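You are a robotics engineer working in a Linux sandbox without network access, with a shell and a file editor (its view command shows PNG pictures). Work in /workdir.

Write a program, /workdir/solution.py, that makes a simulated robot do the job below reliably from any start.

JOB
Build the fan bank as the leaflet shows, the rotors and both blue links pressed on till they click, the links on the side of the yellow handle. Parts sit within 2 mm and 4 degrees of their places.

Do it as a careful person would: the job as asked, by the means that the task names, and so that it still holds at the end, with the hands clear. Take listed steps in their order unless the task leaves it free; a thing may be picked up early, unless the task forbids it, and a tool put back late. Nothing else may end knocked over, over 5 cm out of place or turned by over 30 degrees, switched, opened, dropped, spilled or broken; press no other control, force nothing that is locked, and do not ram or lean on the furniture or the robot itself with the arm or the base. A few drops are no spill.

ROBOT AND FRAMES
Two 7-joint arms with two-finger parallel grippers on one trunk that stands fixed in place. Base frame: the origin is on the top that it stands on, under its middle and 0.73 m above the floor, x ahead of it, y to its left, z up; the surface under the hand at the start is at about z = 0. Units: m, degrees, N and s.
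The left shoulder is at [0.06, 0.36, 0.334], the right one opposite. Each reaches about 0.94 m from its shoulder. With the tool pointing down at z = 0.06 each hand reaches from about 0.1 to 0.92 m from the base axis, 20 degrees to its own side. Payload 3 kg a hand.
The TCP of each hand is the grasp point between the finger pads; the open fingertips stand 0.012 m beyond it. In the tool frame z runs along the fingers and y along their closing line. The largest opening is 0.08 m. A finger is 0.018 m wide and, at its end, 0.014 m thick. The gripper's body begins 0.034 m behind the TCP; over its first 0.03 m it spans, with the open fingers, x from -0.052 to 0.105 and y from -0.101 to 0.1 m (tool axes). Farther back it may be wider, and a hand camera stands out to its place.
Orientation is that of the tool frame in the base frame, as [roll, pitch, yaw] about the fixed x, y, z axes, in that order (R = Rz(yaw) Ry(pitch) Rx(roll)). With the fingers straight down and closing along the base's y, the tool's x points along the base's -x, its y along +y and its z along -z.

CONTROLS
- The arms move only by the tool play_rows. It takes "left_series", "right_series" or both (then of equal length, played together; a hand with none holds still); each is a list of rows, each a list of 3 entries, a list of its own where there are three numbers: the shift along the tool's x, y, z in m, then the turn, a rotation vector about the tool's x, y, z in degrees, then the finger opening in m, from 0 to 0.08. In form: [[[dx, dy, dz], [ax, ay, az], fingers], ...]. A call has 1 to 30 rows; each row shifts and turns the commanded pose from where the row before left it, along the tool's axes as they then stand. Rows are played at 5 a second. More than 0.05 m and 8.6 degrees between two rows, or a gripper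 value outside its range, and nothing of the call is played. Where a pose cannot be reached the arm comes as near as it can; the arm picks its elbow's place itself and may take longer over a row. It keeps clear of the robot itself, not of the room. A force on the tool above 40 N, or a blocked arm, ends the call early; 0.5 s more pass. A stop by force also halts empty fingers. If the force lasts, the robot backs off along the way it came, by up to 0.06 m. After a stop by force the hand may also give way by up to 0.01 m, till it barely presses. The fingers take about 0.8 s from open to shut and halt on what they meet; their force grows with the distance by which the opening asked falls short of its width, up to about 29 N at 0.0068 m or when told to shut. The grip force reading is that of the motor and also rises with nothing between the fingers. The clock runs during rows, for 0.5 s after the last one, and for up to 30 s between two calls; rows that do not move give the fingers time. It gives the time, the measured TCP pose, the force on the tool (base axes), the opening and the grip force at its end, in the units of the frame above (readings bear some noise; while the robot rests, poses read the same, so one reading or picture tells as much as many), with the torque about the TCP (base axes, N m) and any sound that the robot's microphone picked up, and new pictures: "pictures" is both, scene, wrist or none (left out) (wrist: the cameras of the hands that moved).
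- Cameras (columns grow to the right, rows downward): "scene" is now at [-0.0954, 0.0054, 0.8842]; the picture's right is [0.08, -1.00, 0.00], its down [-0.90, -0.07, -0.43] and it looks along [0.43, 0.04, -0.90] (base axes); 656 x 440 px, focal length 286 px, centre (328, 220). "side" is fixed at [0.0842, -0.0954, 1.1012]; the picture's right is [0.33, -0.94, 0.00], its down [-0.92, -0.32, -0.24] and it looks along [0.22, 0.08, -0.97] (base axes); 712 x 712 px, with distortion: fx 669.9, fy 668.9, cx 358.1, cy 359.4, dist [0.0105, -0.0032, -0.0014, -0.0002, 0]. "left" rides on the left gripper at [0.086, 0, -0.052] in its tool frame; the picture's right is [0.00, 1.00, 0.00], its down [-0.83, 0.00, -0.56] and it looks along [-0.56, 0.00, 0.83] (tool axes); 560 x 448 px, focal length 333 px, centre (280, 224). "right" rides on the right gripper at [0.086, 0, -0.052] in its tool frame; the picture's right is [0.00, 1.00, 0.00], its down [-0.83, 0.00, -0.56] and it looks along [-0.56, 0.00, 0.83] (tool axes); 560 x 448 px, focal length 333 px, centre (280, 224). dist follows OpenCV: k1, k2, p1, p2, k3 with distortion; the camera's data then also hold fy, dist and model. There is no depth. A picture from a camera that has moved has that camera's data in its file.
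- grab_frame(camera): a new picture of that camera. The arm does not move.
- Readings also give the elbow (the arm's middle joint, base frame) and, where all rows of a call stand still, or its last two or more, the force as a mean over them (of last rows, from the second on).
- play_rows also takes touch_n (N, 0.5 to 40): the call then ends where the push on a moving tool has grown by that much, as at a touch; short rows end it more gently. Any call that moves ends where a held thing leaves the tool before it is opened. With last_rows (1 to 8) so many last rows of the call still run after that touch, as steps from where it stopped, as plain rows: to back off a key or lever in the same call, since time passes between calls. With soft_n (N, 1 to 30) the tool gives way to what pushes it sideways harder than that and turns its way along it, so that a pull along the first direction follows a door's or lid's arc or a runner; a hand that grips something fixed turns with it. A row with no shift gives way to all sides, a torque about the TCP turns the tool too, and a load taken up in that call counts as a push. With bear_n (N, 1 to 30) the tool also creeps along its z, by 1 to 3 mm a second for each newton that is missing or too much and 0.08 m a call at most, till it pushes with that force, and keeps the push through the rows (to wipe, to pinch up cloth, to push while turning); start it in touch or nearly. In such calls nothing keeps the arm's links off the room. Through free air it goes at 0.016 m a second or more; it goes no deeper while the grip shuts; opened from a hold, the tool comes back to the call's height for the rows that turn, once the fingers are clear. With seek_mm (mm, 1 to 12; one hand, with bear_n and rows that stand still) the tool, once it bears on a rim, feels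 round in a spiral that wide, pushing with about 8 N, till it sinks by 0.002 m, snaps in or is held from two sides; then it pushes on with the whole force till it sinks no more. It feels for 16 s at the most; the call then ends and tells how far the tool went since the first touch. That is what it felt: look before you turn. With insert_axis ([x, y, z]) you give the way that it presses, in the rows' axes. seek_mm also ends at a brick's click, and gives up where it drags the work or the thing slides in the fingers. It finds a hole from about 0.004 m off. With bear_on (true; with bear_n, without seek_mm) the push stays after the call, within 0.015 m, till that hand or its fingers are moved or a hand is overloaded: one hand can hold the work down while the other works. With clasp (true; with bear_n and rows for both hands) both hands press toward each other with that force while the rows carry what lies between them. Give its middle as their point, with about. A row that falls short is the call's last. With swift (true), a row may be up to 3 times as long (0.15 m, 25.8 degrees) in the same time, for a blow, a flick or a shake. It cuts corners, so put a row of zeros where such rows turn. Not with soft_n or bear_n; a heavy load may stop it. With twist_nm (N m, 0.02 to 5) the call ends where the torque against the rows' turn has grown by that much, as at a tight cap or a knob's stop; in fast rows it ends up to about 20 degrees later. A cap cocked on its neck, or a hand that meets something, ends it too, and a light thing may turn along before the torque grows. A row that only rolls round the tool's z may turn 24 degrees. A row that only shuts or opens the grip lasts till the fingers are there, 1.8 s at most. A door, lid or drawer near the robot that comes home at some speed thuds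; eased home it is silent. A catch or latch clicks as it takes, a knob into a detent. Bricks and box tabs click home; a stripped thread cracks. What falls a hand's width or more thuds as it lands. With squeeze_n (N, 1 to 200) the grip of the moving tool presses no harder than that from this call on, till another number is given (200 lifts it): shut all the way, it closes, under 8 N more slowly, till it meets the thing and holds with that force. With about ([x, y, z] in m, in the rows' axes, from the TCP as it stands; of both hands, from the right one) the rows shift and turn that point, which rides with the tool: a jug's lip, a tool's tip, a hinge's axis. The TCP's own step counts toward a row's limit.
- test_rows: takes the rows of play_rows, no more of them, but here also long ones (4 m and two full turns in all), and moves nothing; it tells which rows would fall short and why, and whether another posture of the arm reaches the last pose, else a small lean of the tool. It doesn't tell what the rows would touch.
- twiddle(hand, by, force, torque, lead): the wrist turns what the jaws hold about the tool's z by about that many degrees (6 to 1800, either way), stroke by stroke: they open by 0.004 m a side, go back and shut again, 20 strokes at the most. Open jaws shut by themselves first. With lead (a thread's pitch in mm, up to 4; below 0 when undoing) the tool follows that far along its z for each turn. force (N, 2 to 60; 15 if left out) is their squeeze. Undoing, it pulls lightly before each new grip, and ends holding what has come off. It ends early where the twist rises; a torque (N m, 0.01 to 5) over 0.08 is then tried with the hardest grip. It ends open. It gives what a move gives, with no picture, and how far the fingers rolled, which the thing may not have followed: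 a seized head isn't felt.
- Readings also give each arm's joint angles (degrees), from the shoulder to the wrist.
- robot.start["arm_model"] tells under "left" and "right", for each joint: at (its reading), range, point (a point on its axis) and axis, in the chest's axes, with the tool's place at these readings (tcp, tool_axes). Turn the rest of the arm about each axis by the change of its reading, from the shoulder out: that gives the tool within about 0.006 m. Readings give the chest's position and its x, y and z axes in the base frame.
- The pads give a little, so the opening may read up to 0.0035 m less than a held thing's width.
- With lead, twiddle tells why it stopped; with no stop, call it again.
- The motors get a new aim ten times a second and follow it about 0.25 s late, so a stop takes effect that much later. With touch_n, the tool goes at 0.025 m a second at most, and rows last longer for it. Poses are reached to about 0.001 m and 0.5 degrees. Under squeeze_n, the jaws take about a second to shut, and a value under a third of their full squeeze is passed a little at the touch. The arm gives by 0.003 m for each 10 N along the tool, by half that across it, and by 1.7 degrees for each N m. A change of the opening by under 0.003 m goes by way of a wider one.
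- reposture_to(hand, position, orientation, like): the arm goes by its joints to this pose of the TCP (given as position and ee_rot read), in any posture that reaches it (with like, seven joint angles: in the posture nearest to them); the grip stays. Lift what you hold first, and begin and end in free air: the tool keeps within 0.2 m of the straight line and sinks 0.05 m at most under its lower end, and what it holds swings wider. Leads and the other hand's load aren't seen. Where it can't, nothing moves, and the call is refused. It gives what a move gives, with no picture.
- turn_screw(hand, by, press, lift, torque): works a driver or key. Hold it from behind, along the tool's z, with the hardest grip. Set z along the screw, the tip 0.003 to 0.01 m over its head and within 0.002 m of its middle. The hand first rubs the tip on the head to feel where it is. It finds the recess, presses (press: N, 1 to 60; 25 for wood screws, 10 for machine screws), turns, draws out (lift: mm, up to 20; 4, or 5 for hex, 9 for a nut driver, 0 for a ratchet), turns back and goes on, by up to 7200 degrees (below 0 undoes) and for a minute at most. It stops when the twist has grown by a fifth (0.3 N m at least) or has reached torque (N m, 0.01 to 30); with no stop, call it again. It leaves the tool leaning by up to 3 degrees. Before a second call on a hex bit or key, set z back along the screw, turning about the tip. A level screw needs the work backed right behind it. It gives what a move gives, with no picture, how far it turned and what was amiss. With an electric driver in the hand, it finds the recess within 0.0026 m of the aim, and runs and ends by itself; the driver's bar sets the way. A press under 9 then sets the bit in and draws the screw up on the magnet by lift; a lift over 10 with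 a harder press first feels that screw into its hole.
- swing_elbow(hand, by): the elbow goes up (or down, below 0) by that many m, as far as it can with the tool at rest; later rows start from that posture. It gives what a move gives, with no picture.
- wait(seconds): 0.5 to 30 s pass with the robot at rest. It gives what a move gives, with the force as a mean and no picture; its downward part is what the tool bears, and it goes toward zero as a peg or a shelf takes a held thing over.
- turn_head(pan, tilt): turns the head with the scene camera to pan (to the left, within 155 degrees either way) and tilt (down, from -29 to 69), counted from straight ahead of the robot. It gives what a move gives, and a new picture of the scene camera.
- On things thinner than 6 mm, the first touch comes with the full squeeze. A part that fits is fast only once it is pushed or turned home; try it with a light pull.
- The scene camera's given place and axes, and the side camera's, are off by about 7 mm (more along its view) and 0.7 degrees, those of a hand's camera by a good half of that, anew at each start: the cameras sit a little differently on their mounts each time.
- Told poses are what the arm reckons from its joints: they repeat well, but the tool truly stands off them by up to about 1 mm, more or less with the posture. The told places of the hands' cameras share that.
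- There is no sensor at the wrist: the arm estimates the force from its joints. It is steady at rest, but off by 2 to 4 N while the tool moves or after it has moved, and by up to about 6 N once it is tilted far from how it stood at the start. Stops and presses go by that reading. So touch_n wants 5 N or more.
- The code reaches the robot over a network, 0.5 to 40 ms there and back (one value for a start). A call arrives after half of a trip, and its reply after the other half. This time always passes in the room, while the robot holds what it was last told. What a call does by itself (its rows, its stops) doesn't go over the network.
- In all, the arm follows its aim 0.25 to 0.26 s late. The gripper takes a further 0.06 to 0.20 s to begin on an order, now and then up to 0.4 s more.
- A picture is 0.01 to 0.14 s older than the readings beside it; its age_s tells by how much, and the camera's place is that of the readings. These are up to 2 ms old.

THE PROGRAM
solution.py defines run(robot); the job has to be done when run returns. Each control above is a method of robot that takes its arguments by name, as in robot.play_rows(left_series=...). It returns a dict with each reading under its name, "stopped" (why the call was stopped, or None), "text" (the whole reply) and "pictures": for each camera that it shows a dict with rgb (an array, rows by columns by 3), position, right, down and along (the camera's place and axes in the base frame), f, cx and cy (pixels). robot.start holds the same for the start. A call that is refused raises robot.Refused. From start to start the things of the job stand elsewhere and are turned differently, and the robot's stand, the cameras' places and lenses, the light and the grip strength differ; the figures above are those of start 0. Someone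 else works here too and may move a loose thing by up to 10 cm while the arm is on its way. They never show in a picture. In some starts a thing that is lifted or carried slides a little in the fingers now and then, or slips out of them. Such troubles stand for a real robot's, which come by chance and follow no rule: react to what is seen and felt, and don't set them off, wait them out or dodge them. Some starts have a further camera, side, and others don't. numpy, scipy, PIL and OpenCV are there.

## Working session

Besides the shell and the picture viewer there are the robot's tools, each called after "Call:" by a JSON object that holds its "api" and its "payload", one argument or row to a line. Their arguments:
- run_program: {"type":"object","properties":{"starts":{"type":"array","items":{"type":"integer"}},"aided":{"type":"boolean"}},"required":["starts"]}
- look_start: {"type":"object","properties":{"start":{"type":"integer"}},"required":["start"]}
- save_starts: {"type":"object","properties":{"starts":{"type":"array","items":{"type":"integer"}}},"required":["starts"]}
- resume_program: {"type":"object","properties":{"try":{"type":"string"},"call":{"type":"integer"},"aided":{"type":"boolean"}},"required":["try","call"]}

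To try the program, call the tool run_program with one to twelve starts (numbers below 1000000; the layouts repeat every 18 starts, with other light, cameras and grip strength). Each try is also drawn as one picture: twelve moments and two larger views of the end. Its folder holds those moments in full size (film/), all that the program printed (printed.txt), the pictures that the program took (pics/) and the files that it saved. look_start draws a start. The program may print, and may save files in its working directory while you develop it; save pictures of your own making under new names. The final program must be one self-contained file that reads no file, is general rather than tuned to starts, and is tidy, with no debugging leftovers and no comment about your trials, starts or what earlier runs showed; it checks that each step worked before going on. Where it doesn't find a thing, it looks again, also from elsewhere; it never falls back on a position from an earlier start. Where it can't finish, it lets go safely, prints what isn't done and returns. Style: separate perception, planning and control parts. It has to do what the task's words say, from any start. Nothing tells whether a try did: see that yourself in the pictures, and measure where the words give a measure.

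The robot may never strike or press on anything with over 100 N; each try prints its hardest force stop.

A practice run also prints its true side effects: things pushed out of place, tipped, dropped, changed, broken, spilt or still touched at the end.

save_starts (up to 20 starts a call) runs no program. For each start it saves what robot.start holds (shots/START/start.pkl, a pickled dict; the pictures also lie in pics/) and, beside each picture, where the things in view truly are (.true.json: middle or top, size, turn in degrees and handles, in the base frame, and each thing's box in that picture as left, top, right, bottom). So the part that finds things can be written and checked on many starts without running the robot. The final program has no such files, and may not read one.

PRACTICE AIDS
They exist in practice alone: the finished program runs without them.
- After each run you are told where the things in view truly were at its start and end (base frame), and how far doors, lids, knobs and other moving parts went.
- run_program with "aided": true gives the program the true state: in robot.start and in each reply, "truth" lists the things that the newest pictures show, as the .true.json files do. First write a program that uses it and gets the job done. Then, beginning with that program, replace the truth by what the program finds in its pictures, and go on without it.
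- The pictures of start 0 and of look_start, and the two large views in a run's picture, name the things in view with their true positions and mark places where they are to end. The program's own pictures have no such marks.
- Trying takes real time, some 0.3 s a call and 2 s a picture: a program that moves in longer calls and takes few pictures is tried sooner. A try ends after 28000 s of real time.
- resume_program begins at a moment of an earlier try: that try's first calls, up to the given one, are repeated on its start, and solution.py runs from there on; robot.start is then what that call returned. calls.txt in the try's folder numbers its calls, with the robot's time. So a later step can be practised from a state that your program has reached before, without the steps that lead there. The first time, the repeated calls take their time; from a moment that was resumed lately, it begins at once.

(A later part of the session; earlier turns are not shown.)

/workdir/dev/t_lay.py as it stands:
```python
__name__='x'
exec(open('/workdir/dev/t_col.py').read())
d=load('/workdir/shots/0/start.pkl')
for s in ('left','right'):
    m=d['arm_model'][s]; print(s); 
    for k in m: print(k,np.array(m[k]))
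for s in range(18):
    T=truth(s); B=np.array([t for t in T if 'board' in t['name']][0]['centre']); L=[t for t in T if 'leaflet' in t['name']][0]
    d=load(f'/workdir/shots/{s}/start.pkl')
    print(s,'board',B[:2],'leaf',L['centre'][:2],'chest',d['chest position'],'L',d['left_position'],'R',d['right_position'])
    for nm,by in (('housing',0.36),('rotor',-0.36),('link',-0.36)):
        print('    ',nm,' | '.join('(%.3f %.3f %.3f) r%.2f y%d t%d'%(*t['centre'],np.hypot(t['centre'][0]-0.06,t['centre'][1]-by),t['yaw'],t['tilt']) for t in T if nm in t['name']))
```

```bash
cd /workdir && cat dev/p6_plan.py dev/p7_control.py dev/e7.py
```

```text
# ======================================================================================
# Planning: postures and routes that keep clear of things
# ======================================================================================

TRAVEL_FLOOR = 0.064             # nothing that travels comes lower than this
HOVER_FLOOR = 0.076              # the lowest point of a hovering hand and its load
ARM_GAP = 0.018                  # the least distance from the room and from the robot itself
PARKED = np.radians([0, -48, 0, 118, 0, 110, 0])

MAST = [Box((0, 0), (0, 0), (0, 60), 55), Box((-80, 80), (-25, 25), (70, 115)),
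        Box((0, 0), (0, 0), (0, 760), 25, Pose((-0.014, 0, 0.104), turn(Y, -11.6))),
        Box((-170, -110), (0, 0), (880, 900), 90)]
ARM_FOOT = [Box((-120, 30), (-55, 55), (-334, -334), 42), Box((-70, 0), (0, 0), (-334, -240), 72)]


CAMERA_PLACE = np.array([86, 0, -52]) * MM
CAMERA_SIGHT = unit([-0.56, 0, 0.83])


def finger_points(opening):
    """Points on the outside of both fingers, in the tool's frame."""
    half = opening / MM / 2
    rings = [((0, 7, 14), FINGER_REACH), ((0, 15), 3), ((0, 16), -6), ((10, 22), -20)]
    return np.array([(x, side * (half + y), z) for side in (-1, 1) for ys, z in rings for y in ys
                     for x in (-FINGER_HALF, 0, FINGER_HALF)]) * MM


# Balls that cover the gripper's body, the box on its back and the camera: x, y, z and radius in mm.
HAND_BALLS = np.array([(0, y, z, 20) for y in range(-84, 85, 21) for z in (-53, -87)]
                      + [(x, y, z, 1) for x, z in ((-52, -45), (-52, -85), (96, -49), (112, -75))
                         for y in (-17, 0, 17)]
                      + [(92, 0, -70, 20), (55, 0, -85, 14)]) * MM


class Hand:
    """The balls that cover a hand with its fingers so far apart, and the points of the load that it holds."""

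    def __init__(self, opening, load=np.zeros((0, 3))):
        fingers = finger_points(opening)
        self.points = np.vstack([HAND_BALLS[:, :3], fingers, load])
        self.radii = np.r_[HAND_BALLS[:, 3], np.zeros(len(fingers) + len(load))]
        self.body, self.fingers = slice(len(HAND_BALLS)), slice(len(HAND_BALLS), len(HAND_BALLS) + len(fingers))
        self.empty = len(load) == 0

    def hover(self, tool):
        """The tool raised till all of the hand and its load is over everything on the bench."""
        return tool.raised(max(HOVER_FLOOR - (tool(self.points)[:, 2] - self.radii).min(), 0.0))


def hinge(value, enough):
    """0 where the value is enough, rising to 1 where it is 0."""
    return np.maximum(1 - value / enough, 0) ** 2


class Planner:
    """Plans for one arm while the other one is parked."""

    def __init__(self, chain, other, bench):
        self.chain, self.bench = chain, bench
        self.shunned = []
        self.random = np.random.default_rng(0)
        self.foot = Obstacles([box.at(Pose(chain.point[1])) for box in ARM_FOOT])
        self.robot = MAST + [box.at(Pose(other.point[1])) for box in ARM_FOOT]
        self.other, self.room = other, None
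        self.set_other(PARKED)

    def set_other(self, q):
        """Take note of the other arm's posture."""
        frames = self.other.frames(q[None])
        balls = [Box((0, 0), (0, 0), (0, 0), radius / MM, Pose(p))
                 for p, radius in zip(self.other.balls_of(frames)[0], self.other.radii)]
        hand = Box((-40, 100), (-90, 90), (-95, 0), 15, self.other.pose(q))
        self.room = Obstacles(self.bench.large_things() + self.robot + balls + [hand])

    def arm_gaps(self, frames, hand):
        """How far the arm keeps from the room and itself, and its hand from the arm."""
        chain = self.chain
        balls, link = chain.balls_of(frames), chain.link_of
        p, R = chain.tool_of(frames)
        body = hand.points[::2] @ R.transpose(0, 2, 1) + p[:, None]

        def between(a, a_radii, b, b_radii):
            return (np.linalg.norm(a[:, :, None] - b[:, None], axis=-1) - a_radii[:, None] - b_radii).min((1, 2))

        wrist, trunk, arm = link >= 5, link <= 2, link <= 4
        return np.min([(self.room.distance(balls) - chain.radii).min(1),
                       (balls[:, link >= 3, 2] - chain.radii[link >= 3]).min(1) - TRAVEL_FLOOR + ARM_GAP,
                       (self.foot.distance(balls[:, link >= 4]) - chain.radii[link >= 4]).min(1),
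                       between(balls[:, wrist], chain.radii[wrist], balls[:, trunk], chain.radii[trunk]),
                       between(balls[:, link == 4], chain.radii[link == 4], balls[:, link == 0],
                               chain.radii[link == 0]),
                       between(body, hand.radii[::2], balls[:, arm], chain.radii[arm])], 0)

    def hand_gaps(self, points, hand):
        return (np.minimum(self.room.distance(points), self.foot.distance(points)) - hand.radii).min(-1)

    def travel_gaps(self, q, hand):
        """The least distance from anything in the postures q, counted so that ARM_GAP is just enough."""
        frames = self.chain.frames(q)
        p, R = self.chain.tool_of(frames)
        points = hand.points @ R.transpose(0, 2, 1) + p[:, None]
        return np.min([self.arm_gaps(frames, hand), self.hand_gaps(points, hand),
                       (points[..., 2] - hand.radii).min(1) - TRAVEL_FLOOR + ARM_GAP,
                       self.chain.margins(q).min(1) * 0.02], 0)

    def strain(self, q):
        """How awkward the postures are: near the ends of joints, twisted, or like one that has failed."""
        cost = 3 * hinge(self.chain.margins(q), np.array([20, 20, 20, 9, 20, 14, 30])).sum(1)
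        cost += 0.25 * q[:, 2] ** 2 + 0.12 * q[:, 4] ** 2 + 0.05 * q[:, 0] ** 2 + 0.04 * q[:, 6] ** 2
        for failed in self.shunned:
            cost += 8 * hinge(np.linalg.norm(q - failed, axis=1), 0.7)
        return cost

    def stroke(self, low, hand, near=None, things=None):
        """The cost and the hover posture of the best straight way down to the tool pose low."""
        high = hand.hover(low)
        heights = np.linspace(0, high.p[2] - low.p[2], 7)
        points = low(hand.points) + heights[::2, None, None] * Z
        gap = self.hand_gaps(points, hand).min()
        if gap < 0.006:
            return np.inf, None
        cost = 2 * hinge(gap, 0.03)
        if things is not None:
            gap = (things.distance(points[:, hand.body]) - hand.radii[hand.body]).min()
            if gap < 2 * MM or (hand.empty and things.distance(points[:, hand.fingers]).min() < 0.3 * MM):
                return np.inf, None
            cost += hinge(gap, 0.012)
        q = self.chain.postures(low, step=4.0)
        if len(q) == 0:
            return np.inf, None
        q = first = q[np.argsort(self.strain(q))[:48:2]]
        strain, margin, gap = np.zeros(len(q)), np.full(len(q), np.inf), np.full(len(q), np.inf)
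        for step, height in enumerate(heights):
            q, frames, miss = self.chain.track(q, low.raised(height))
            strain = np.maximum(strain, self.strain(q))
            margin = np.minimum(margin, np.where(miss < MM, self.chain.margins(q).min(1), -1))
            if step % 3 == 0:
                gap = np.minimum(gap, self.arm_gaps(frames, hand))
        cost = cost + strain + 3 * hinge(gap - ARM_GAP, 0.04) + 0.8 * ((q - first) ** 2).sum(1)
        if near is not None:
            cost += 0.1 * np.linalg.norm(q - near, axis=1)
        cost[(margin < 1.5) | (gap < ARM_GAP)] = np.inf
        return cost.min(), q[cost.argmin()]

    def perch(self, tool, hand, near):
        """The cost and the best posture for a tool pose in free air."""
        q = self.chain.postures(tool, step=4.0)
        if len(q) == 0:
            return np.inf, None
        q = q[np.argsort(self.strain(q))[:48:2]]
        gap = self.travel_gaps(q, hand)
        cost = self.strain(q) + 3 * hinge(gap - ARM_GAP, 0.04) + 0.1 * np.linalg.norm(q - near, axis=1)
        cost[gap < ARM_GAP] = np.inf
        return cost.min(), q[cost.argmin()]

    def outlook(self, point, distance, hand, near, yaws=range(0, 360, 30), leans=(0, 17)):
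        """The cost and the best posture for a look at the point from that distance."""
        best = np.inf, None
        for yaw, lean in itertools.product(yaws, leans):
            R = tool_turn(yaw, lean)
            tool = Pose(point - R @ (CAMERA_PLACE + distance * CAMERA_SIGHT), R)
            best = min(best, self.perch(hand.hover(tool), hand, near), key=lambda option: option[0])
        return best

    def route(self, start, goal, hand):
        """Postures that lead from start to goal by straight moves of the joints, or None."""
        need = min(ARM_GAP, self.travel_gaps(np.array([start, goal]), hand).min() - 2 * MM)

        def worst(a, b):
            q = np.linspace(a, b, 3 + int(np.abs(b - a).max() / np.radians(2.5)))
            gaps = self.travel_gaps(q, hand)
            return q[gaps.argmin()] if gaps.min() < need else None

        def repair(a, b, depth, scatter):
            tight = worst(a, b)
            if tight is None or depth == 0:
                return [b] if tight is None else None
            q = tight + self.random.normal(size=(120, 7)) * np.geomspace(0.04, scatter, 120)[:, None]
            gaps = self.travel_gaps(q, hand)
            via = q[np.argmin(np.linalg.norm(q - tight, axis=1) - 30 * np.minimum(gaps, ARM_GAP + 0.015))]
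            before = repair(a, via, depth - 1, scatter)
            after = before and repair(via, b, depth - 1, scatter)
            return after and before + after

        for scatter in (0.3, 0.5, 0.8):
            way = repair(start, goal, 4, scatter)
            if way:
                return way
        before = repair(start, PARKED, 4, 0.5)
        after = before and repair(PARKED, goal, 4, 0.5)
        return after and before + after
# ======================================================================================
# Control
# ======================================================================================

class Trouble(Exception):
    """A step did not work; the bench has to be looked at afresh."""


class Rig:
    """The robot's controls, with its latest readings."""

    def __init__(self, robot):
        self.robot, self.readings = robot, dict(robot.start)
        self.Refused = robot.Refused

    def call(self, control, **arguments):
        reply = getattr(self.robot, control)(**arguments)
        self.readings.update(reply)
        return reply

    def picture(self, camera):
        return self.call("grab_frame", camera=camera)["pictures"][camera]


class Arm:
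    """One arm: its moves, its fingers and its camera."""

    def __init__(self, rig, side):
        self.rig, self.side = rig, side
        chest = Pose(rig.readings["chest position"], np.array(rig.readings["chest axes"]).T)
        self.chain = Chain(rig.readings["arm_model"][side], chest)
        self.planner = None
        self.opening = min(self.width, 0.08)
        self.mount = Pose()          # the camera's true pose in the frame of its told one
        self.load = None             # the part in the fingers, with its pose in the tool's frame
        self.clicked = False

    def reading(self, name):
        return self.rig.readings[f"{self.side}_{name}"]

    @property
    def pose(self):
        R = Rotation.from_euler("xyz", self.reading("ee_rot"), degrees=True).as_matrix()
        return Pose(self.reading("position"), R)

    @property
    def joints(self):
        return np.radians(self.reading("joint angles"))

    @property
    def width(self):
        return self.reading("width")

    @property
    def hand(self):
        if self.load is None:
            return Hand(self.opening)
        return Hand(self.width, self.load.pose(self.load.kind.points()))

    def look(self):
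        picture = self.rig.picture(self.side)
        fingers = [(self.pose, solid) for solid in finger_solids(self.width)]
        return View(picture, told_camera(picture) @ self.mount, fingers)

    def play(self, rows, **options):
        """Play the rows; tells whether they ran to their end."""
        reply = self.rig.call("play_rows", **{f"{self.side}_series": rows}, **options)
        self.clicked |= any(line.startswith("heard") and ("snap" in line or "click" in line)
                            for line in reply["text"].splitlines())
        return not reply["stopped"] and "out of reach" not in reply["text"]

    def rest(self, rows=1, **options):
        return self.play([[[0, 0, 0], [0, 0, 0], self.opening]] * rows, **options)

    def set_fingers(self, opening):
        self.opening = opening
        self.rest(2)

    def glide(self, target, stride=0.015, **options):
        """Move the tool along a straight line; tells whether it got there."""
        R, step = self.pose.R, self.pose.step_to(target)
        distance, angle = self.pose.gap_to(target)
        count = int(np.clip(np.ceil(max(distance / stride, angle / 5)), 1, 30))
        twist, rows = R.T @ step[3:] / count, []
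        for _ in range(count):
            rows.append([(R.T @ step[:3] / count).tolist(), np.degrees(twist).tolist(), self.opening])
            R = R @ Rotation.from_rotvec(twist).as_matrix()
        return self.play(rows, **options)

    def settle(self, target, within=0.35 * MM):
        """Bring the tool to a nearby pose in free air, correcting till the readings agree."""
        for _ in range(4):
            distance, angle = self.pose.gap_to(target)
            if distance < within and angle < 0.2:
                return
            if not self.glide(target):
                break
        if self.pose.gap_to(target)[0] > 2 * MM:
            self.planner.shunned.append(self.joints)
            raise Trouble(f"the {self.side} hand was held up")

    def feel(self, target, force=7.0):
        """Move slowly toward the target till the tool is there or touches something; tells whether it is there."""
        return self.glide(target, stride=0.005, touch_n=force)

    def rise(self):
        """Lift the hand straight up till it is over everything on the bench."""
        high = self.hand.hover(self.pose)
        if high.p[2] - self.pose.p[2] > 3 * MM:
            self.glide(high, stride=0.012)

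    def travel(self, goal):
        """Go through free air to the posture goal."""
        self.rise()
        way = self.planner.route(self.joints, goal, self.hand)
        if way is None:
            self.planner.shunned.append(goal)
            raise Trouble(f"the {self.side} arm has no free way")
        for end in way:
            start = self.joints
            count = int(np.ceil(np.degrees(np.abs(end - start).max()) / 50))
            for q in np.linspace(start, end, count + 1)[1:]:
                self.swing(q)

    def swing(self, q):
        tool = self.chain.pose(q)
        try:
            reply = self.rig.call("reposture_to", hand=self.side, position=tool.p.tolist(),
                                  orientation=Rotation.from_matrix(tool.R).as_euler("xyz", degrees=True).tolist(),
                                  like=np.degrees(q).tolist())
        except self.rig.Refused:
            reply = {"stopped": "refused"}
        if self.load and not self.holds():
            raise Trouble(f"the {self.load.kind.name} slipped out of the fingers")
        if reply["stopped"]:
            self.planner.shunned.append(q)
            raise Trouble(f"the {self.side} arm did not get through")

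    def holds(self):
        return self.width > 0.004
import pickle
def run(robot):
    rig=Rig(robot); arms={s:Arm(rig,s) for s in ('left','right')}; L,R=arms['left'],arms['right']
    T={(t['name'],tuple(t['centre'])):t for t in robot.start['truth']}
    B=[t for t in T.values() if 'board' in t['name']][0]['centre']; Lf=[t for t in T.values() if 'leaflet' in t['name']][0]['centre']
    bench=Bench(level([B[0],B[1],0.014]),level([Lf[0]-0.097,Lf[1],0]))
    L.planner=Planner(L.chain,R.chain,bench); R.planner=Planner(R.chain,L.chain,bench)
    def save(name,arm=None,cam=None,part=None):
        pic=dict(rig.picture(cam or arm.side)); pic['truth']=rig.readings['truth']; pic['part']=part
        if arm: pic.update(tp=arm.pose.p,tR=arm.pose.R,w=arm.width,side=arm.side)
        pickle.dump(pic,open(name+'.pkl','wb'))
        for t in pic['truth']: T.setdefault((t['name'],tuple(t['centre'])),t)
    for a in (L,R): a.glide(a.pose.raised(0.42-a.pose.p[2]),0.03)
    L.planner.set_other(R.joints); L.travel(PARKED); L.planner.set_other(PARKED); R.travel(PARKED)
    save('scene',cam='scene')
    for a,sg in ((L,1),(R,-1)):
        c,q=a.planner.outlook(bench.board([-0.02,sg*0.30,0]),0.42,a.hand,a.joints,leans=(17,34)); a.travel(q); save('over_'+a.side,a)
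        for i,(yaws,leans,d) in enumerate((((0,),(25,),0.23),((-75,-90,-105),(0,),0.2),((165,180,195),(0,),0.2),((75,90,105),(0,),0.2),((0,),(0,),0.19))):
            c,q=a.planner.outlook(bench.carrier.p,d,a.hand,a.joints,yaws,leans); print(a.side,'cal',i,round(c,2),None if q is None else np.degrees(q).round())
            if q is not None and c<3: a.travel(q); a.rest(); save('cal%d_%s'%(i,a.side),a)
        a.travel(PARKED)
    rng=np.random.default_rng(int(abs(robot.start['left_position'][0])*1e4))
    parts=[t for t in T.values() if any(k in t['name'] for k in ('housing','rotor','link','filter'))]
    active=None; n=0; seen=0
    for t in sorted(parts,key=lambda t:-t['centre'][1]):
        c=np.array(t['centre']); k=[k for k in KINDS if k.name.split()[-1] in t['name']][0]
        if k is ROTOR:
            seen+=1
            if seen>1: continue
        P={HOUSING:level(c+[0,0,0.0125],t['yaw']),ROTOR:level(c+[0,0,0.01]),FILTER:level([c[0],c[1],0.026],t['yaw']+90)@Pose([0.006,0,0]),LINK:level([c[0],c[1],c[2]-0.004],t['yaw'])}[k]
        for rep in range(2 if k is LINK else 1):
            opts=[]; hand=Hand(k.opening)
            for a in (L,R):
                for yaw in (k.grip_yaws if k is FILTER else range(0,360,30)):
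                    for lean in (0,-10,20):
                        cst,q=a.planner.stroke(P.shifted(rng.normal(size=3)*[0.004,0.004,0])@grip_at(*k.grip,yaw,lean),hand,a.joints)
                        opts.append((cst+(lean/25)**2+0.4*(a is not active)+rng.random()*0.4,a,q))
            cst,a,q=min(opts,key=lambda o:o[0]); print(t['name'],c,a.side,round(cst,2),np.degrees(q).round())
            try:
                if active not in (None,a): active.travel(PARKED)
                active=a; a.set_fingers(k.opening); a.travel(q); a.rest(); save('%s%d'%(k.name.split()[-1],n),a,part=t); n+=1
            except Trouble as e: print('TROUBLE',e,rig.readings['text'][-300:])
```

```bash
cd /workdir && ls runs/008_start0 runs/008_start1 && cat runs/008_start0/printed.txt && cat runs/008_start1/printed.txt && tail -8 runs/008_start1/calls.txt && cat dev/tools.py dev/mont.py dev/t_cal.py dev/t_plan.py
```

```text
runs/008_start0:
cal0_left.pkl
cal0_right.pkl
cal1_left.pkl
cal1_right.pkl
cal2_left.pkl
cal2_right.pkl
cal3_left.pkl
cal3_right.pkl
cal4_left.pkl
cal4_right.pkl
calls.txt
film
film.png
filter3.pkl
housing0.pkl
housing1.pkl
housing2.pkl
link4.pkl
link5.pkl
link7.pkl
link8.pkl
over_left.pkl
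over_right.pkl
pics
printed.txt
rotor6.pkl
scene.pkl
solution.py

runs/008_start1:
cal0_left.pkl
cal0_right.pkl
cal1_left.pkl
cal1_right.pkl
cal2_left.pkl
cal3_left.pkl
cal4_left.pkl
calls.txt
film
film.png
over_left.pkl
over_right.pkl
pics
printed.txt
scene.pkl
solution.py
left cal 0 0.18 [ 39.   9.  10. 134.  21.  56.  35.]
left cal 1 0.24 [ 25.   2.  30. 152.  -2.  26. -33.]
left cal 2 0.31 [  42.    6.   12.  147.   -2.   28. -109.]
left cal 3 0.82 [   2.   14.   54.  143.  -22.   31. -181.]
left cal 4 0.56 [ 65.   4.  -5. 150.   1.  25.  59.]
right cal 0 0.2 [ 55.   6.  -8. 138.  23.  57.  31.]
right cal 1 1.21 [ -15.   13.   68.  147.  -25.   30. -181.]
right cal 2 0.4 [  25.    4.   27.  150.   -4.   27. -125.]
right cal 3 0.2 [ 39.  -1.  13. 156.   1.  25. -53.]
right cal 4 0.35 [ 21.   1.  36. 155.  -2.  24.  59.]
fan housing [0.351 0.384 0.027] right 0.92 [ 59.  71.  21.  44. -21.  68. -64.]
fan housing [0.383 0.248 0.027] right 0.39 [59. 44.  3. 91. -3. 46. 55.]
fan housing [0.192 0.234 0.023] right 0.48 [ 55.  31.  21. 120. -11.  23. -30.]
dust filter [ 0.446 -0.015  0.032] right 0.28 [ 42.  15.   3. 142.  -2.  23.  46.]
blue link [ 0.39  -0.203  0.019] right 0.23 [ 21.   3.   5. 163.  -1.  15.  -4.]
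blue link [ 0.39  -0.203  0.019] right 0.19 [ 22.   3.   3. 162.  -1.  15. -35.]
pink rotor [ 0.28  -0.24   0.024] left 0.77 [ 56.  36.  14. 107. -13.  39. -42.]
blue link [ 0.442 -0.42   0.019] right 0.85 [-19.   5.   9. 158.  -3.  16. -49.]
blue link [ 0.442 -0.42   0.019] right 0.14 [-17.   6.   7. 158.  -3.  16. -49.]
left cal 0 0.23 [ 45.  23.  18. 114.  18.  57.  51.]
left cal 1 0.18 [ 58.  16.  12. 131.  -6.  33.  -1.]
left cal 2 0.33 [ 56.  20.  11. 125.  -7.  36. -93.]
left cal 3 0.6 [  53.   24.   18.  120.  -11.   38. -177.]
left cal 4 0.58 [ 65.  19.   7. 127.  -4.  34.  75.]
right cal 0 0.18 [ 36. -15.  -0. 162.  17.  55.  23.]
right cal 1 1.69 [-12. -59.  82. 169.  76.  61.  91.]
right cal 2 2.18 [ -76.   53.  100.  169.  -72.   56. -105.]
Traceback (most recent call last):
  File "solution.py", line 968, in run
    if q is not None and c<3: a.travel(q); a.rest(); save('cal%d_%s'%(i,a.side),a)
                              ~~~~~~~~^^^
  File "solution.py", line 929, in travel
    self.swing(q)
    ~~~~~~~~~~^^^
  File "solution.py", line 943, in swing
    raise Trouble(f"the {self.side} arm did not get through")
<run_path>.Trouble: the right arm did not get through
40 50.6 s reposture_to
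41 51.4 s play_rows
42 51.4 s grab_frame
43 53.0 s reposture_to
44 54.4 s reposture_to
45 56.0 s reposture_to
46 57.6 s reposture_to
47 59.1 s reposture_to
import pickle,glob,os,json
np.set_printoptions(precision=3,suppress=True,linewidth=170)
def draw(view,outlines,pose,sc=2,box=None,found=True):
    im=cv2.resize(view.rgb[...,::-1],None,fx=sc,fy=sc,interpolation=cv2.INTER_CUBIC)
    m=Matches(view,outlines,pose,2); px=view.project(pose(m.points)); h=m.hits(pose)
    for p,ok in zip(px,h):
        q=(p+0.5)*sc-0.5
        cv2.circle(im,(int(q[0]*16),int(q[1]*16)),14,(0,255,0) if ok else (0,0,255),-1,cv2.LINE_AA,4)
    if box is not None and len(px):
        c=(px.min(0)+px.max(0))/2*sc; w,h=box
        im=cv2.getRectSubPix(im,(w,h),(float(c[0]),float(c[1])))
    return im[::-1,::-1].copy()
def grid(ims,cols,name='a'):
    H=max(i.shape[0] for i in ims);W=max(i.shape[1] for i in ims)
    ims=[cv2.copyMakeBorder(i,0,H-i.shape[0],0,W-i.shape[1],0) for i in ims]
    while len(ims)%cols: ims.append(np.zeros_like(ims[0]))
    cv2.imwrite('/workdir/v/'+name+'.png',np.vstack([np.hstack(ims[i:i+cols]) for i in range(0,len(ims),cols)]))
def load(f): return pickle.load(open(f,'rb'))
def ps(p): return '%s rpy %s'%((p.p*1000).round(2),Rotation.from_matrix(p.R).as_euler('xyz',degrees=True).round(2))
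import sys,pickle,cv2,numpy as np,os
# usage: mont.py out dir cols scale names...
out,d,cols,sc=sys.argv[1],sys.argv[2],int(sys.argv[3]),float(sys.argv[4])
ims=[]
for n in sys.argv[5:]:
    if n.endswith('.png'): im=cv2.imread(os.path.join(d,n))
    else: im=pickle.load(open(os.path.join(d,n+'.pkl'),'rb'))['rgb'][::-1,::-1,::-1].copy()
    im=cv2.resize(im,None,fx=sc,fy=sc,interpolation=cv2.INTER_CUBIC if sc>1 else cv2.INTER_AREA)
    cv2.putText(im,n,(5,20),0,0.6,(0,0,255),2); ims.append(im)
H=max(i.shape[0] for i in ims);W=max(i.shape[1] for i in ims)
ims=[cv2.copyMakeBorder(i,0,H-i.shape[0],0,W-i.shape[1],0) for i in ims]
while len(ims)%cols: ims.append(np.zeros_like(ims[0]))
cv2.imwrite('v/'+out+'.png',np.vstack([np.hstack(ims[i:i+cols]) for i in range(0,len(ims),cols)]))
for f in ('p1_base','p3_edges','tools'): exec(open(f'/workdir/dev/{f}.py').read())
D='/workdir/runs/004_start0/'
def fingers(pic,w=80):
    T=Pose(pic['tp'],pic['tR']); out=[]
    for s in (1,-1):
        out.append((T,Solid(np.vstack([corners((-10,10),(s*(w/2-2),s*(w/2+15)),(-10,12)),corners((-12,12),(s*(w/2+8),s*(w/2+28)),(-37,))]))))
    return out
def pins(g):
    pitch,hole,row,r,h1,h2,r2=g
    return [(sx*row/2,k*pitch+sy*hole/2) for sx in(-1,1) for k in(-1,0,1) for sy in(-1,1)]
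def pinverts(g):
    pitch,hole,row,r,h1,h2,r2=g
    return [lathe([(r,0),(r,h1),(r2,h2)],at,16) for at in pins(g)]
g0=np.array([93.5,82.5,82.5,2.0,12,16,1.0])
def init(v,guess,g):
    red=v.channel('red'); n,lab,st,cen=cv2.connectedComponentsWithStats((red>35).astype(np.uint8))
    cen=cen[1:][(st[1:,4]>10)&(st[1:,4]<700)]
    P=v.project(guess(np.array([[*a,7] for a in pins(g)])*MM))
    best=None
    for c in cen:
        for p in P:
            d=c-p
            if np.linalg.norm(d)<25:
                s=np.minimum(np.linalg.norm(P[:,None]+d-cen[None],axis=2).min(1),6).sum()
                if best is None or s<best[0]: best=(s,d)
    d=best[1]; dep=v.camera.inv()(guess.p)[2]
    return guess.shifted(v.camera.R@np.r_[d/v.focal*dep,0])
res={}
g=g0.copy()
for side,names in (('L',['c%d'%i for i in range(10)]),('R',['rc%d'%i for i in range(4)])):
    views=[View(load(D+n+'.pkl'),None,fingers(load(D+n+'.pkl'))) for n in names]
    C0=level([0.295,-0.015,0.017])
    out=[Outline('pin',v,'red',1,spacing=2) for v in pinverts(g)]
    poses=[fit_model(v,out,C0,spread(20,20,5,5),start=init(v,C0,g)).pose for v in views]
    x=np.zeros(12+7)
    for it in range(4):
        V=pinverts(g); data=[]
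        for v,p in zip(views,poses):
            per=[]
            for k,vv in enumerate(V):
                m=Matches(v,[Outline('pin',vv,'red',1,spacing=2)],p,2.5); ok=m.weights>0.5
                if ok.sum()>5: per.append((k,m.normals[ok],m.found[ok]))
            data.append(per)
        def f(x,free=False):
            gg=g0+x[12:19]*1000*(1 if side=='L' else 0) if side=='L' else g
            V=pinverts(gg); C=C0.nudged(x[:6]); M=Pose().nudged(x[6:12]); r=[]
            for v,per in zip(views,data):
                for k,n,fo in per:
                    px=v.project(C(V[k]),v.told@M)
                    r.append((px@n.T).max(0)-dot(fo,n))
            return np.concatenate(r)
        s=least_squares(f,x,loss='soft_l1',f_scale=0.5,x_scale=1e-3,diff_step=None); x=s.x
        if side=='L': g=g0+x[12:]*1000
        C=C0.nudged(x[:6]); M=Pose().nudged(x[6:12])
        for v in views: v.camera=v.told@M
        out=[Outline('pin',v,'red',1,spacing=2) for v in pinverts(g)]
        poses=[fit_model(v,out,p,spread(20,20,5,5),start=C if it else C).pose for v,p in zip(views,poses)]
        print(side,'rms',s.fun.std().round(3),'g',g,'C',ps(C),'M',ps(M))
    for n,p in zip(names,poses): print(n,ps(p))
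    res[side]=(M.p,M.R)
    if side=='L': grid([draw(v,out,C,1.5) for v in views[:4]],2)
pickle.dump(res,open('/workdir/dev/mount0.pkl','wb'))
import time,sys
for f in ('p1_base','p2_parts','p3_edges','p5_arm','p6_plan','tools'): exec(open(f'/workdir/dev/{f}.py').read())
def truth(s):
    th={}
    for f in glob.glob(f'/workdir/shots/{s}/pics/*.true.json'):
        for t in json.load(open(f))['things']: th[(t['name'],tuple(t['centre']))]=t
    return list(th.values())
def setup(s):
    d=load(f'/workdir/shots/{s}/start.pkl'); T=truth(s); chest=Pose(d['chest position'],np.array(d['chest axes']).T)
    C={k:Chain(d['arm_model'][k],chest) for k in ('left','right')}
    B=[t for t in T if 'board' in t['name']][0]['centre']; L=[t for t in T if 'leaflet' in t['name']][0]['centre']
    bench=Bench(level([B[0],B[1],0.014]),level([L[0]-0.097,L[1],0]))
    for t in T:
        c=np.array(t['centre'])
        if 'housing' in t['name']: bench.loose.append(Part(HOUSING,level(c+[0,0,0.0125],t['yaw'])))
        if 'rotor' in t['name']: bench.loose.append(Part(ROTOR,level(c+[0,0,0.010],t['yaw'])))
        if 'filter' in t['name']: P=level([c[0],c[1],0.026],t['yaw']+90); bench.loose.append(Part(FILTER,P@Pose([0.006,0,0])))
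        if 'link' in t['name']:
            P=Pose(c,turn(Z,t['yaw'])@turn(X,t['tilt'])); bench.loose.append(Part(LINK,P@Pose([0,0,-0.003])))
    return bench,{'left':Planner(C['left'],C['right'],bench),'right':Planner(C['right'],C['left'],bench)},d
if __name__=='__main__':
  for s in map(int,sys.argv[1:]):
    bench,PL,d=setup(s); print('start',s,bench.board.p,'park gap',[p.travel_gaps(PARKED[None],Hand(0.08)).round(3) for p in PL.values()],PL['left'].chain.pose(PARKED).p)
    for part in bench.loose:
        k=part.kind
        if k is LINK: continue
        things=Obstacles(bench.small_things(part)); hand=Hand(k.opening); t0=time.time(); line=''
        for side,pl in PL.items():
            res=[]
            for yaw in k.grip_yaws:
                for lean in (0,-10,10,-20,20,-28,28):
                    c,q=pl.stroke(part.pose@grip_at(*k.grip,yaw,lean),hand,None,things)
                    res.append((c+(lean/25)**2,yaw,lean,q))
            c,yaw,lean,q=min(res,key=lambda r:r[0])
            if np.isfinite(c): line+=' | %s %.1f lean %d q %s'%(side[0],c,lean,np.degrees(q).round().astype(int))
        print('  ',k.name[:4],part.pose.p[:2],line,'%.1fs'%(time.time()-t0))
```

```bash
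cd /workdir && cat dev/t_dim.py dev/t_dim2.py dev/t_dim3.py; python dev/t_lay.py | head -80; ls shots/0 shots/0/*
```

```text
for f in ('p1_base','p3_edges','tools'): exec(open(f'/workdir/dev/{f}.py').read())
D='/workdir/runs/004_start0/'
mo=load('/workdir/dev/mount0.pkl'); M={k:Pose(*v) for k,v in mo.items()}
# move the right mount along the tool's z so that both arms agree on the carrier's height
M['R']=M['R'].shifted(np.array([0,-0.5624,0.8269])*(24.26-19.59)*MM)
print(ps(M['R']))
def fingers(pic,w=80):
    T=Pose(pic['tp'],pic['tR']); out=[]
    for s in (1,-1):
        out.append((T,Solid(np.vstack([corners((-10,10),(s*(w/2-2),s*(w/2+15)),(-10,12)),corners((-12,12),(s*(w/2+8),s*(w/2+28)),(-37,))]))))
    return out
def V(n,side):
    p=load(D+n+'.pkl'); return View(p,told_camera(p)@M[side],fingers(p))
def dimfit(views,build,g0,P0,names,reaches=(6,4,3,2,2),free=(1,1,1,1,1,1)):
    g0=np.array(g0,float); x=np.zeros(6+len(g0)); free=np.array(free)
    for reach in reaches:
        out=build(g0+x[6:]*1000); P=P0.nudged(x[:6]*free); data=[]
        for v in views:
            for k,o in enumerate(out):
                m=Matches(v,[o],P,reach); ok=m.weights>0.3
                if ok.sum()>3: data.append((v,k,m.normals[ok],m.found[ok]))
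        def f(x):
            out=build(g0+x[6:]*1000); P=P0.nudged(x[:6]*free)
            return np.concatenate([(v.project(P(out[k].vertices))@n.T).max(0)-dot(fo,n) for v,k,n,fo in data]+[x*100])
        s=least_squares(f,x,loss='cauchy',f_scale=reach/4,x_scale=1e-3); x=s.x
    g=g0+x[6:]*1000; P=P0.nudged(x[:6]*free)
    print('med',np.median(np.abs(s.fun)).round(3),ps(P),dict(zip(names.split(),g.round(2).tolist())))
    return build(g),P
def rrect(a,b,r,z,at=(0,0)):
    return np.vstack([circle(r,z,(at[0]+sx*(a/2-r),at[1]+sy*(b/2-r)),16) for sx in (-1,1) for sy in (-1,1)])
if __name__=='__main__':
    ims=[]
    # housing, origin at the middle of its top face
    def hous(g):
        w,rc,bore,hp,hr,sr,sz0,sz1,sz2,sr2,dr,dz=g
        o=[Outline('top',rrect(w,w,rc,0),'light',1),Outline('bore',circle(bore,0,n=72),'light',-1)]
        o+=[Outline('hole',circle(hr,0,(sx*hp/2,sy*hp/2)),'light',-1,spacing=1.5) for sx in(-1,1) for sy in (-1,1)]
        o+=[Outline('hub',lathe([(sr,sz0),(sr,sz1),(sr2,sz2)],n=36),'red',1,spacing=2)]
        return o
    vs=[V('h%d'%i,'L') for i in range(5)]
    o,P=dimfit(vs,hous,[92,3,42.8,82.5,2.2,9.5,-21,-13,-10,8,14,-21],level([0.383,0.248,0.039],-20.5),'w rc bore hp hr sr sz0 sz1 sz2 sr2 dr dz')
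    ims+=[draw(vs[i],o,P,2,(600,560)) for i in (0,2,3)]
    def filt(g):
        x0,x1,L,hr,hx0,hx1,hl,hz0,hz1=g
        o=[Outline('plate',corners((x0,x1),(-L/2,L/2),(-3,0)),'green',-1)]
        o+=[Outline('hole',circle(hr,0,(sx*41.25,k*94+sy*41.25)),'light',-1,spacing=1.5) for sx in(-1,1) for k in(-1,0,1) for sy in (-1,1)]
        o+=[Outline('handle',corners((hx0,hx1),(-hl/2,hl/2),(hz0,hz1)),'yellow',1)]
        return o
    vs=[V('f%d'%i,'L') for i in range(5)]
    o,P=dimfit(vs,filt,[-48,48,288,2.7,-58,-48,50,-3,15],level([0.450,-0.0155,0.026],0),'x0 x1 L hr hx0 hx1 hl hz0 hz1')
    ims+=[draw(vs[i],o,P,1.1,(600,560)) for i in (0,3,4)]
    def link(g):
        a,b,h,pp,r0,r1,z1,r2,z2=g
        body=corners((-a/2,a/2),(-b/2,b/2),(0,h))
        return [Outline('body',body,'blue',1,spacing=2)]+[Outline('pin',lathe([(r0,0),(r1,-z1),(r1,-z1-1),(r2,-z2)],(s*pp/2,0),12),'yellow',1,behind=[Solid(body)],spacing=1.5) for s in(-1,1)]
    vs=[V('l%d'%i,'R') for i in range(5)]
    R0=turn(Z,-150)@turn(X,90)
    o,P=dimfit(vs,link,[26,9,13,11.5,1.3,1.8,2.5,0.6,7],Pose(np.array([0.390,-0.203,0.0185])+R0@[0,0,-0.003],R0),'a b h pp r0 r1 z1 r2 z2',reaches=(8,6,4,3,2,2))
    ims+=[draw(vs[i],o,P,5,(600,400)) for i in (0,1,3)]
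    grid(ims,3)
__name__='x'
exec(open('/workdir/dev/t_dim.py').read())
ims=[]
def hub(g):
    sr,sz0,sz1,sz2,sr2,dr=g
    s=lathe([(sr,sz0),(sr,sz1),(sr2,sz2)],n=36)
    return [Outline('hub',s,'red',1,spacing=2),Outline('top',circle(sr2,sz2,n=36),'light',0,spacing=2),Outline('disc',lathe([(dr,-25),(dr,sz0)],n=36),'light',1,behind=[Solid(s)])]
vs=[V('h%d'%i,'L') for i in range(5)]
o,P=dimfit(vs,hub,[11.3,-22,-13,-10,9.5,16.5],level([0.38274,0.24719,0.0391],-20.5),'sr sz0 sz1 sz2 sr2 dr',free=(0,)*6)
ims+=[draw(vs[i],o,P,4,(450,400)) for i in (0,1,2,3)]
def rot(g):
    lr,hr,hz=g
    return [Outline('label',circle(lr,0,n=48),'pink',-1,spacing=2),Outline('cap',lathe([(hr-0.8,0),(hr,-0.8)],n=48),'light',0,spacing=2)]
vs=[V('r%d'%i,'R') for i in range(4)]
o,P=dimfit(vs,rot,[11,15.5,0],level([0.405,-0.35,0.034],0),'lr hr hz',free=(1,1,1,0,0,0))
ims+=[draw(vs[i],o,P,2.0,(450,400)) for i in (0,1,2,3)]
def rack(g):
    l,t,p,q,h=g
    return [Outline('rib',corners((-l/2,l/2),(s*q/2+k*p-t/2,s*q/2+k*p+t/2),(0,h)),'green',-1,spacing=2) for s in(-1,1) for k in(-1,0,1)]
vs=[V('k%d'%i,'R') for i in range(3)]
for v in vs[:1]:
    w=v.channel('light'); n,lab,st,cen=cv2.connectedComponentsWithStats((w>130).astype(np.uint8))
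    c=v.on_plane(cen[1:][(st[1:,4]>50)&(st[1:,4]<700)],0.023); print(c)
o,P=dimfit(vs,rack,[16,3,11,50,9],level([0.48,-0.24,0.014],0),'l t p q h',free=(1,1,0,0,0,1))
ims+=[draw(vs[i],o,P,1.6,(450,400)) for i in (0,1,2)]
def car(g):
    x0,x1,L,lx=g
    return [Outline('plate',np.vstack([corners((x0,x1),(-L/2,L/2),(-5,0)),corners((lx,x1),(-L/2,L/2),(15,))]),'green',-1)]
vs=[V('c%d'%i,'L') for i in range(10)]
o,P=dimfit(vs,car,[-62,54,304,51],level([0.29973,-0.01575,0.0196],-0.07),'x0 x1 L lx',free=(0,)*6)
ims+=[draw(vs[0],o,P,0.85,(450,400))]
import sys; sys.path.insert(0,'/workdir/dev')
for w in (80,40,20,0):
    p=load(D+'w%d.pkl'%w); v=View(p,told_camera(p)@M['R']); T=Pose(p['tp'],p['tR'])
    im=cv2.resize(p['rgb'][...,::-1],None,fx=2,fy=2,interpolation=cv2.INTER_CUBIC); im=(255*(im/255)**0.6).astype(np.uint8)
    for s in (1,-1):
        C=corners((-9,9),(s*w/2,s*(w/2+14)),(-9,12)); px=(v.project(T(C))+0.5)*2
        for i in range(8):
            for j in range(i):
                if bin(i^j).count('1')==1: cv2.line(im,tuple(px[i].astype(int)),tuple(px[j].astype(int)),(0,255,0),1)
    x=int(v.project(T([0,0.04*w/80,0]))[0]*2)
    ims.append(im[496:896,max(0,x-225):x+225][::-1,::-1].copy())
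grid(ims,4)
__name__='x'
exec(open('/workdir/dev/t_dim.py').read())
vs=[V('r%d'%i,'R') for i in range(4)]+[V('l2','R'),V('l3','R')]
C=np.array([0.40511,-0.35016,0.0144])
# colour carving: height of the pink solid in polar cells, folded by the 7-fold symmetry
rs=np.arange(16,44,2.); an=np.arange(0,360/7,360/7/16); zs=np.arange(0,22,0.5)
R_,A_,Z_=np.meshgrid(rs,an,zs,indexing='ij')
occ=np.ones(R_.shape,bool); votes=np.zeros(R_.shape)
for v in vs:
    for k in range(7):
        a=np.radians(A_+k*360/7); P=(np.stack([R_*np.cos(a),R_*np.sin(a),Z_],-1)*MM+C).reshape(-1,3)
        seen=v.sees(P); px=v.project(P); pk=v.sample('pink',px); gr=v.sample('green',px)
        votes+=(seen&(gr>8)).reshape(R_.shape)
occ=votes<1
print('     ',an.round())
for i,r in enumerate(rs): print(r,'top',np.array([zs[o].max() if o.any() else -1 for o in occ[i]]))
for i,r in enumerate(rs[::3]): print(r,'bot',np.array([zs[o].min() if o.any() else -1 for o in occ[i*3]]))
def rack(g):
    l,t,p,q,h=g
    return [Outline('rib',corners((-l/2,l/2),(s*q/2+k*p-t/2,s*q/2+k*p+t/2),(0,h)),'green',-1,spacing=2) for s in(-1,1) for k in(-1,0,1)]
o,P=dimfit([V('k%d'%i,'R') for i in range(3)],rack,[16,3.5,11,50,9],level([0.465,-0.235,0.014],0),'l t p q h',free=(1,1,0,0,0,1))
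def car(g):
    x0,x1,L,lx=g
    return [Outline('plate',np.vstack([corners((x0,x1),(-L/2,L/2),(-5,0)),corners((lx,x1),(-L/2,L/2),(15,))]),'green',-1)]
left
at [ 18.93   0.83   6.07 116.02  -0.11  63.16  25.06]
range [[-164.  164.]
 [ -99.   99.]
 [-164.  164.]
 [   6.  174.]
 [-164.  164.]
 [ -33.  179.]
 [-209.  119.]]
point [[0.06  0.36  0.   ]
 [0.06  0.36  0.   ]
 [0.064 0.358 0.316]
 [0.139 0.324 0.315]
 [0.483 0.163 0.215]
 [0.483 0.163 0.215]
 [0.563 0.126 0.108]]
axis [[ 0.     0.    -1.   ]
 [ 0.324  0.946  0.   ]
 [-0.014  0.005 -1.   ]
 [ 0.423  0.906 -0.002]
 [-0.808  0.378  0.452]
 [ 0.423  0.906  0.   ]
 [-0.    -0.     1.   ]]
slides [False False False False False False False]
tcp [0.563 0.126 0.008]
tool_axes [[-1. -0. -0.]
 [-0.  1.  0.]
 [ 0.  0. -1.]]
right
at [  1.33  -8.4    3.09 135.79   0.57  52.59   4.02]
range [[-164.  164.]
 [ -99.   99.]
 [-164.  164.]
 [   6.  174.]
 [-164.  164.]
 [ -33.  179.]
 [-209.  119.]]
point [[ 0.06  -0.36   0.   ]
 [ 0.06  -0.36   0.   ]
 [ 0.014 -0.361  0.313]
 [ 0.095 -0.355  0.325]
 [ 0.45  -0.329  0.157]
 [ 0.45  -0.329  0.157]
 [ 0.537 -0.323  0.05 ]]
axis [[ 0.     0.     1.   ]
 [-0.023  1.     0.   ]
 [-0.146 -0.003  0.989]
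 [-0.076  0.997 -0.008]
 [ 0.792  0.056 -0.607]
 [-0.07   0.998  0.   ]
 [ 0.     0.    -1.   ]]
slides [False False False False False False False]
tcp [ 0.537 -0.323 -0.05 ]
tool_axes [[-1. -0. -0.]
 [-0.  1.  0.]
 [ 0.  0. -1.]]
0 board [ 0.36  -0.015] leaf [0.63, -0.015] chest [0.0001, -0.0001, 0.334] L [0.5629, 0.1257, 0.3419] R [0.5373, -0.3226, 0.2838]
     housing (0.192 0.234 0.023) r0.18 y23 t11 | (0.351 0.384 0.027) r0.29 y-101 t0 | (0.383 0.248 0.027) r0.34 y-21 t0
     rotor (0.280 -0.240 0.024) r0.25 y-90 t0 | (0.280 -0.360 0.024) r0.22 y-90 t0 | (0.405 -0.350 0.024) r0.35 y-90 t0
     link (0.442 -0.420 0.019) r0.39 y162 t90 | (0.390 -0.203 0.019) r0.37 y-150 t90
1 board [ 0.31  -0.165] leaf [0.58, -0.165] chest [-0.0001, -0.0, 0.334] L [0.6064, -0.1079, 0.2545] R [0.3787, -0.5549, 0.3191]
     housing (0.177 0.103 0.027) r0.28 y101 t0 | (0.168 0.246 0.027) r0.16 y-33 t14 | (0.412 0.190 0.027) r0.39 y59 t0
     rotor (0.230 -0.390 0.024) r0.17 y-90 t0 | (0.230 -0.510 0.024) r0.23 y-90 t0 | (0.355 -0.500 0.024) r0.33 y-90 t0
     link (0.143 -0.190 0.010) r0.19 y138 t0 | (0.448 -0.376 0.019) r0.39 y77 t90
2 board [ 0.31  -0.065] leaf [0.58, -0.065] chest [-0.0002, 0.0, 0.3339] L [0.5576, 0.05, 0.3115] R [0.4068, -0.3996, 0.3039]
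     housing (0.162 0.172 0.027) r0.21 y130 t0 | (0.280 0.366 0.023) r0.22 y43 t10 | (0.387 0.178 0.027) r0.37 y95 t0
     rotor (0.230 -0.290 0.024) r0.18 y-90 t0 | (0.230 -0.410 0.024) r0.18 y-90 t0 | (0.355 -0.400 0.024) r0.30 y-90 t0
     link (0.207 -0.502 0.010) r0.20 y93 t0 | (0.364 -0.242 0.019) r0.33 y50 t90
3 board [ 0.36  -0.015] leaf [0.63, -0.015] chest [-0.0001, 0.0003, 0.334] L [0.5182, 0.0428, 0.3359] R [0.4967, -0.4193, 0.309]
     housing (0.285 0.213 0.027) r0.27 y-90 t0 | (0.314 0.430 0.020) r0.26 y-90 t10 | (0.476 0.279 0.027) r0.42 y-164 t0
     rotor (0.280 -0.240 0.024) r0.25 y-90 t0 | (0.280 -0.360 0.024) r0.22 y-90 t0 | (0.405 -0.350 0.024) r0.35 y-90 t0
     link (0.504 -0.264 0.019) r0.45 y-65 t90 | (0.492 -0.307 0.019) r0.44 y94 t90
4 board [ 0.36  -0.115] leaf [0.63, -0.115] chest [-0.0, 0.0001, 0.334] L [0.5556, -0.0708, 0.3169] R [0.3918, -0.4759, 0.2733]
     housing (0.248 0.121 0.027) r0.30 y-166 t0 | (0.253 0.244 0.027) r0.23 y175 t0 | (0.451 0.161 0.027) r0.44 y-11 t0
     rotor (0.280 -0.340 0.024) r0.22 y-90 t0 | (0.280 -0.460 0.024) r0.24 y-90 t0 | (0.405 -0.450 0.024) r0.36 y-90 t0
     link (0.500 -0.299 0.019) r0.44 y-117 t90 | (0.360 -0.337 0.019) r0.30 y11 t90
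5 board [ 0.36  -0.115] leaf [0.63, -0.115] chest [-0.0001, 0.0001, 0.334] L [0.5518, -0.0943, 0.2745] R [0.3581, -0.4678, 0.3225]
     housing (0.319 0.104 0.027) r0.36 y12 t0 | (0.213 0.259 0.027) r0.18 y116 t0 | (0.378 0.228 0.027) r0.34 y-103 t0
     rotor (0.280 -0.340 0.024) r0.22 y-90 t0 | (0.280 -0.460 0.024) r0.24 y-90 t0 | (0.405 -0.450 0.024) r0.36 y-90 t0
     link (0.413 -0.293 0.019) r0.36 y-144 t90 | (0.505 -0.425 0.019) r0.45 y-147 t90
shots/0/start.pkl

shots/0:
pics
start.pkl

shots/0/pics:
000_left.json
000_left.png
000_left.true.json
000_right.json
000_right.png
000_right.true.json
000_scene.json
000_scene.png
000_scene.true.json
000_side.json
000_side.png
000_side.true.jsonException ignored on flushing sys.stdout:
BrokenPipeError: [Errno 32] Broken pipe
```

```bash
cd /workdir && python dev/mont.py a runs/008_start0 3 1 scene over_left over_right cal0_left cal1_left cal2_left cal0_right cal3_right cal4_right && python dev/mont.py b runs/008_start0 3 1 housing0 housing1 housing2 filter3 link4 link5 rotor6 link7 link8; python dev/t_lay.py | tail -72 | grep -v housing | grep -v rotor
```

```text
0 board [ 0.36  -0.015] leaf [0.63, -0.015] chest [0.0001, -0.0001, 0.334] L [0.5629, 0.1257, 0.3419] R [0.5373, -0.3226, 0.2838]
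     link (0.442 -0.420 0.019) r0.39 y162 t90 | (0.390 -0.203 0.019) r0.37 y-150 t90
1 board [ 0.31  -0.165] leaf [0.58, -0.165] chest [-0.0001, -0.0, 0.334] L [0.6064, -0.1079, 0.2545] R [0.3787, -0.5549, 0.3191]
     link (0.143 -0.190 0.010) r0.19 y138 t0 | (0.448 -0.376 0.019) r0.39 y77 t90
2 board [ 0.31  -0.065] leaf [0.58, -0.065] chest [-0.0002, 0.0, 0.3339] L [0.5576, 0.05, 0.3115] R [0.4068, -0.3996, 0.3039]
     link (0.207 -0.502 0.010) r0.20 y93 t0 | (0.364 -0.242 0.019) r0.33 y50 t90
3 board [ 0.36  -0.015] leaf [0.63, -0.015] chest [-0.0001, 0.0003, 0.334] L [0.5182, 0.0428, 0.3359] R [0.4967, -0.4193, 0.309]
     link (0.504 -0.264 0.019) r0.45 y-65 t90 | (0.492 -0.307 0.019) r0.44 y94 t90
4 board [ 0.36  -0.115] leaf [0.63, -0.115] chest [-0.0, 0.0001, 0.334] L [0.5556, -0.0708, 0.3169] R [0.3918, -0.4759, 0.2733]
     link (0.500 -0.299 0.019) r0.44 y-117 t90 | (0.360 -0.337 0.019) r0.30 y11 t90
5 board [ 0.36  -0.115] leaf [0.63, -0.115] chest [-0.0001, 0.0001, 0.334] L [0.5518, -0.0943, 0.2745] R [0.3581, -0.4678, 0.3225]
     link (0.413 -0.293 0.019) r0.36 y-144 t90 | (0.505 -0.425 0.019) r0.45 y-147 t90
6 board [ 0.36  -0.115] leaf [0.626, -0.104] chest [0.0, -0.0, 0.3339] L [0.5895, -0.0643, 0.2529] R [0.4498, -0.5041, 0.2568]
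     link (0.214 -0.168 0.019) r0.25 y74 t90 | (0.345 -0.538 0.005) r0.34 y0 t90
7 board [0.36  0.035] leaf [0.63, 0.035] chest [-0.0, 0.0001, 0.3341] L [0.5436, 0.109, 0.2893] R [0.5758, -0.3212, 0.2765]
     link (0.411 -0.155 0.019) r0.41 y-117 t90 | (0.477 -0.278 0.019) r0.42 y150 t90
8 board [0.36  0.035] leaf [0.631, 0.026] chest [-0.0001, -0.0001, 0.3341] L [0.6289, 0.1872, 0.2984] R [0.4769, -0.3215, 0.2574]
     link (0.184 -0.163 0.005) r0.23 y54 t90 | (0.512 -0.316 0.019) r0.45 y-115 t90
9 board [ 0.36  -0.015] leaf [0.63, -0.015] chest [0.0002, -0.0001, 0.3343] L [0.5179, 0.0232, 0.3387] R [0.4792, -0.4541, 0.3242]
     link (0.475 -0.305 0.019) r0.42 y-2 t90 | (0.495 -0.386 0.019) r0.44 y159 t90
10 board [ 0.31  -0.065] leaf [0.58, -0.065] chest [-0.0001, -0.0003, 0.334] L [0.628, -0.02, 0.3489] R [0.3903, -0.3559, 0.3404]
     link (0.327 -0.318 0.019) r0.27 y-156 t90 | (0.478 -0.368 0.010) r0.42 y-58 t0
11 board [ 0.36  -0.015] leaf [0.63, -0.015] chest [0.0, -0.0, 0.334] L [0.5481, 0.0927, 0.3188] R [0.5027, -0.4444, 0.266]
     link (0.192 -0.049 0.010) r0.34 y-30 t0 | (0.426 -0.270 0.019) r0.38 y-149 t90
12 board [0.36  0.085] leaf [0.633, 0.034] chest [-0.0001, -0.0001, 0.334] L [0.5737, 0.149, 0.2494] R [0.5628, -0.2633, 0.2831]
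     link (0.426 -0.085 0.019) r0.46 y102 t90 | (0.293 -0.340 0.010) r0.23 y12 t0
13 board [0.36  0.085] leaf [0.628, 0.067] chest [-0.0001, -0.0, 0.334] L [0.461, 0.2473, 0.3457] R [0.6277, -0.2957, 0.2545]
     link (0.191 -0.016 0.010) r0.37 y-118 t0 | (0.192 -0.251 0.010) r0.17 y-106 t0
14 board [ 0.36  -0.115] leaf [0.628, -0.09] chest [0.0, 0.0, 0.3339] L [0.5531, -0.0856, 0.3509] R [0.3609, -0.4874, 0.3316]
     link (0.356 -0.369 0.019) r0.30 y-17 t90 | (0.496 -0.371 0.019) r0.44 y100 t90
15 board [ 0.36  -0.015] leaf [0.63, -0.015] chest [0.0001, 0.0001, 0.334] L [0.5674, 0.0659, 0.3134] R [0.4451, -0.3457, 0.326]
     link (0.483 -0.328 0.019) r0.42 y66 t90 | (0.348 -0.230 0.019) r0.32 y12 t90
16 board [ 0.36  -0.015] leaf [0.63, -0.015] chest [0.0, -0.0, 0.3338] L [0.6463, 0.1826, 0.2554] R [0.4797, -0.3492, 0.2726]
     link (0.527 -0.330 0.010) r0.47 y151 t0 | (0.503 -0.270 0.019) r0.45 y-38 t90
17 board [ 0.36  -0.115] leaf [0.626, -0.098] chest [0.0001, 0.0001, 0.334] L [0.5793, -0.0994, 0.3119] R [0.3646, -0.4461, 0.3175]
     link (0.405 -0.281 0.019) r0.35 y-4 t90 | (0.406 -0.349 0.019) r0.35 y-137 t90
```

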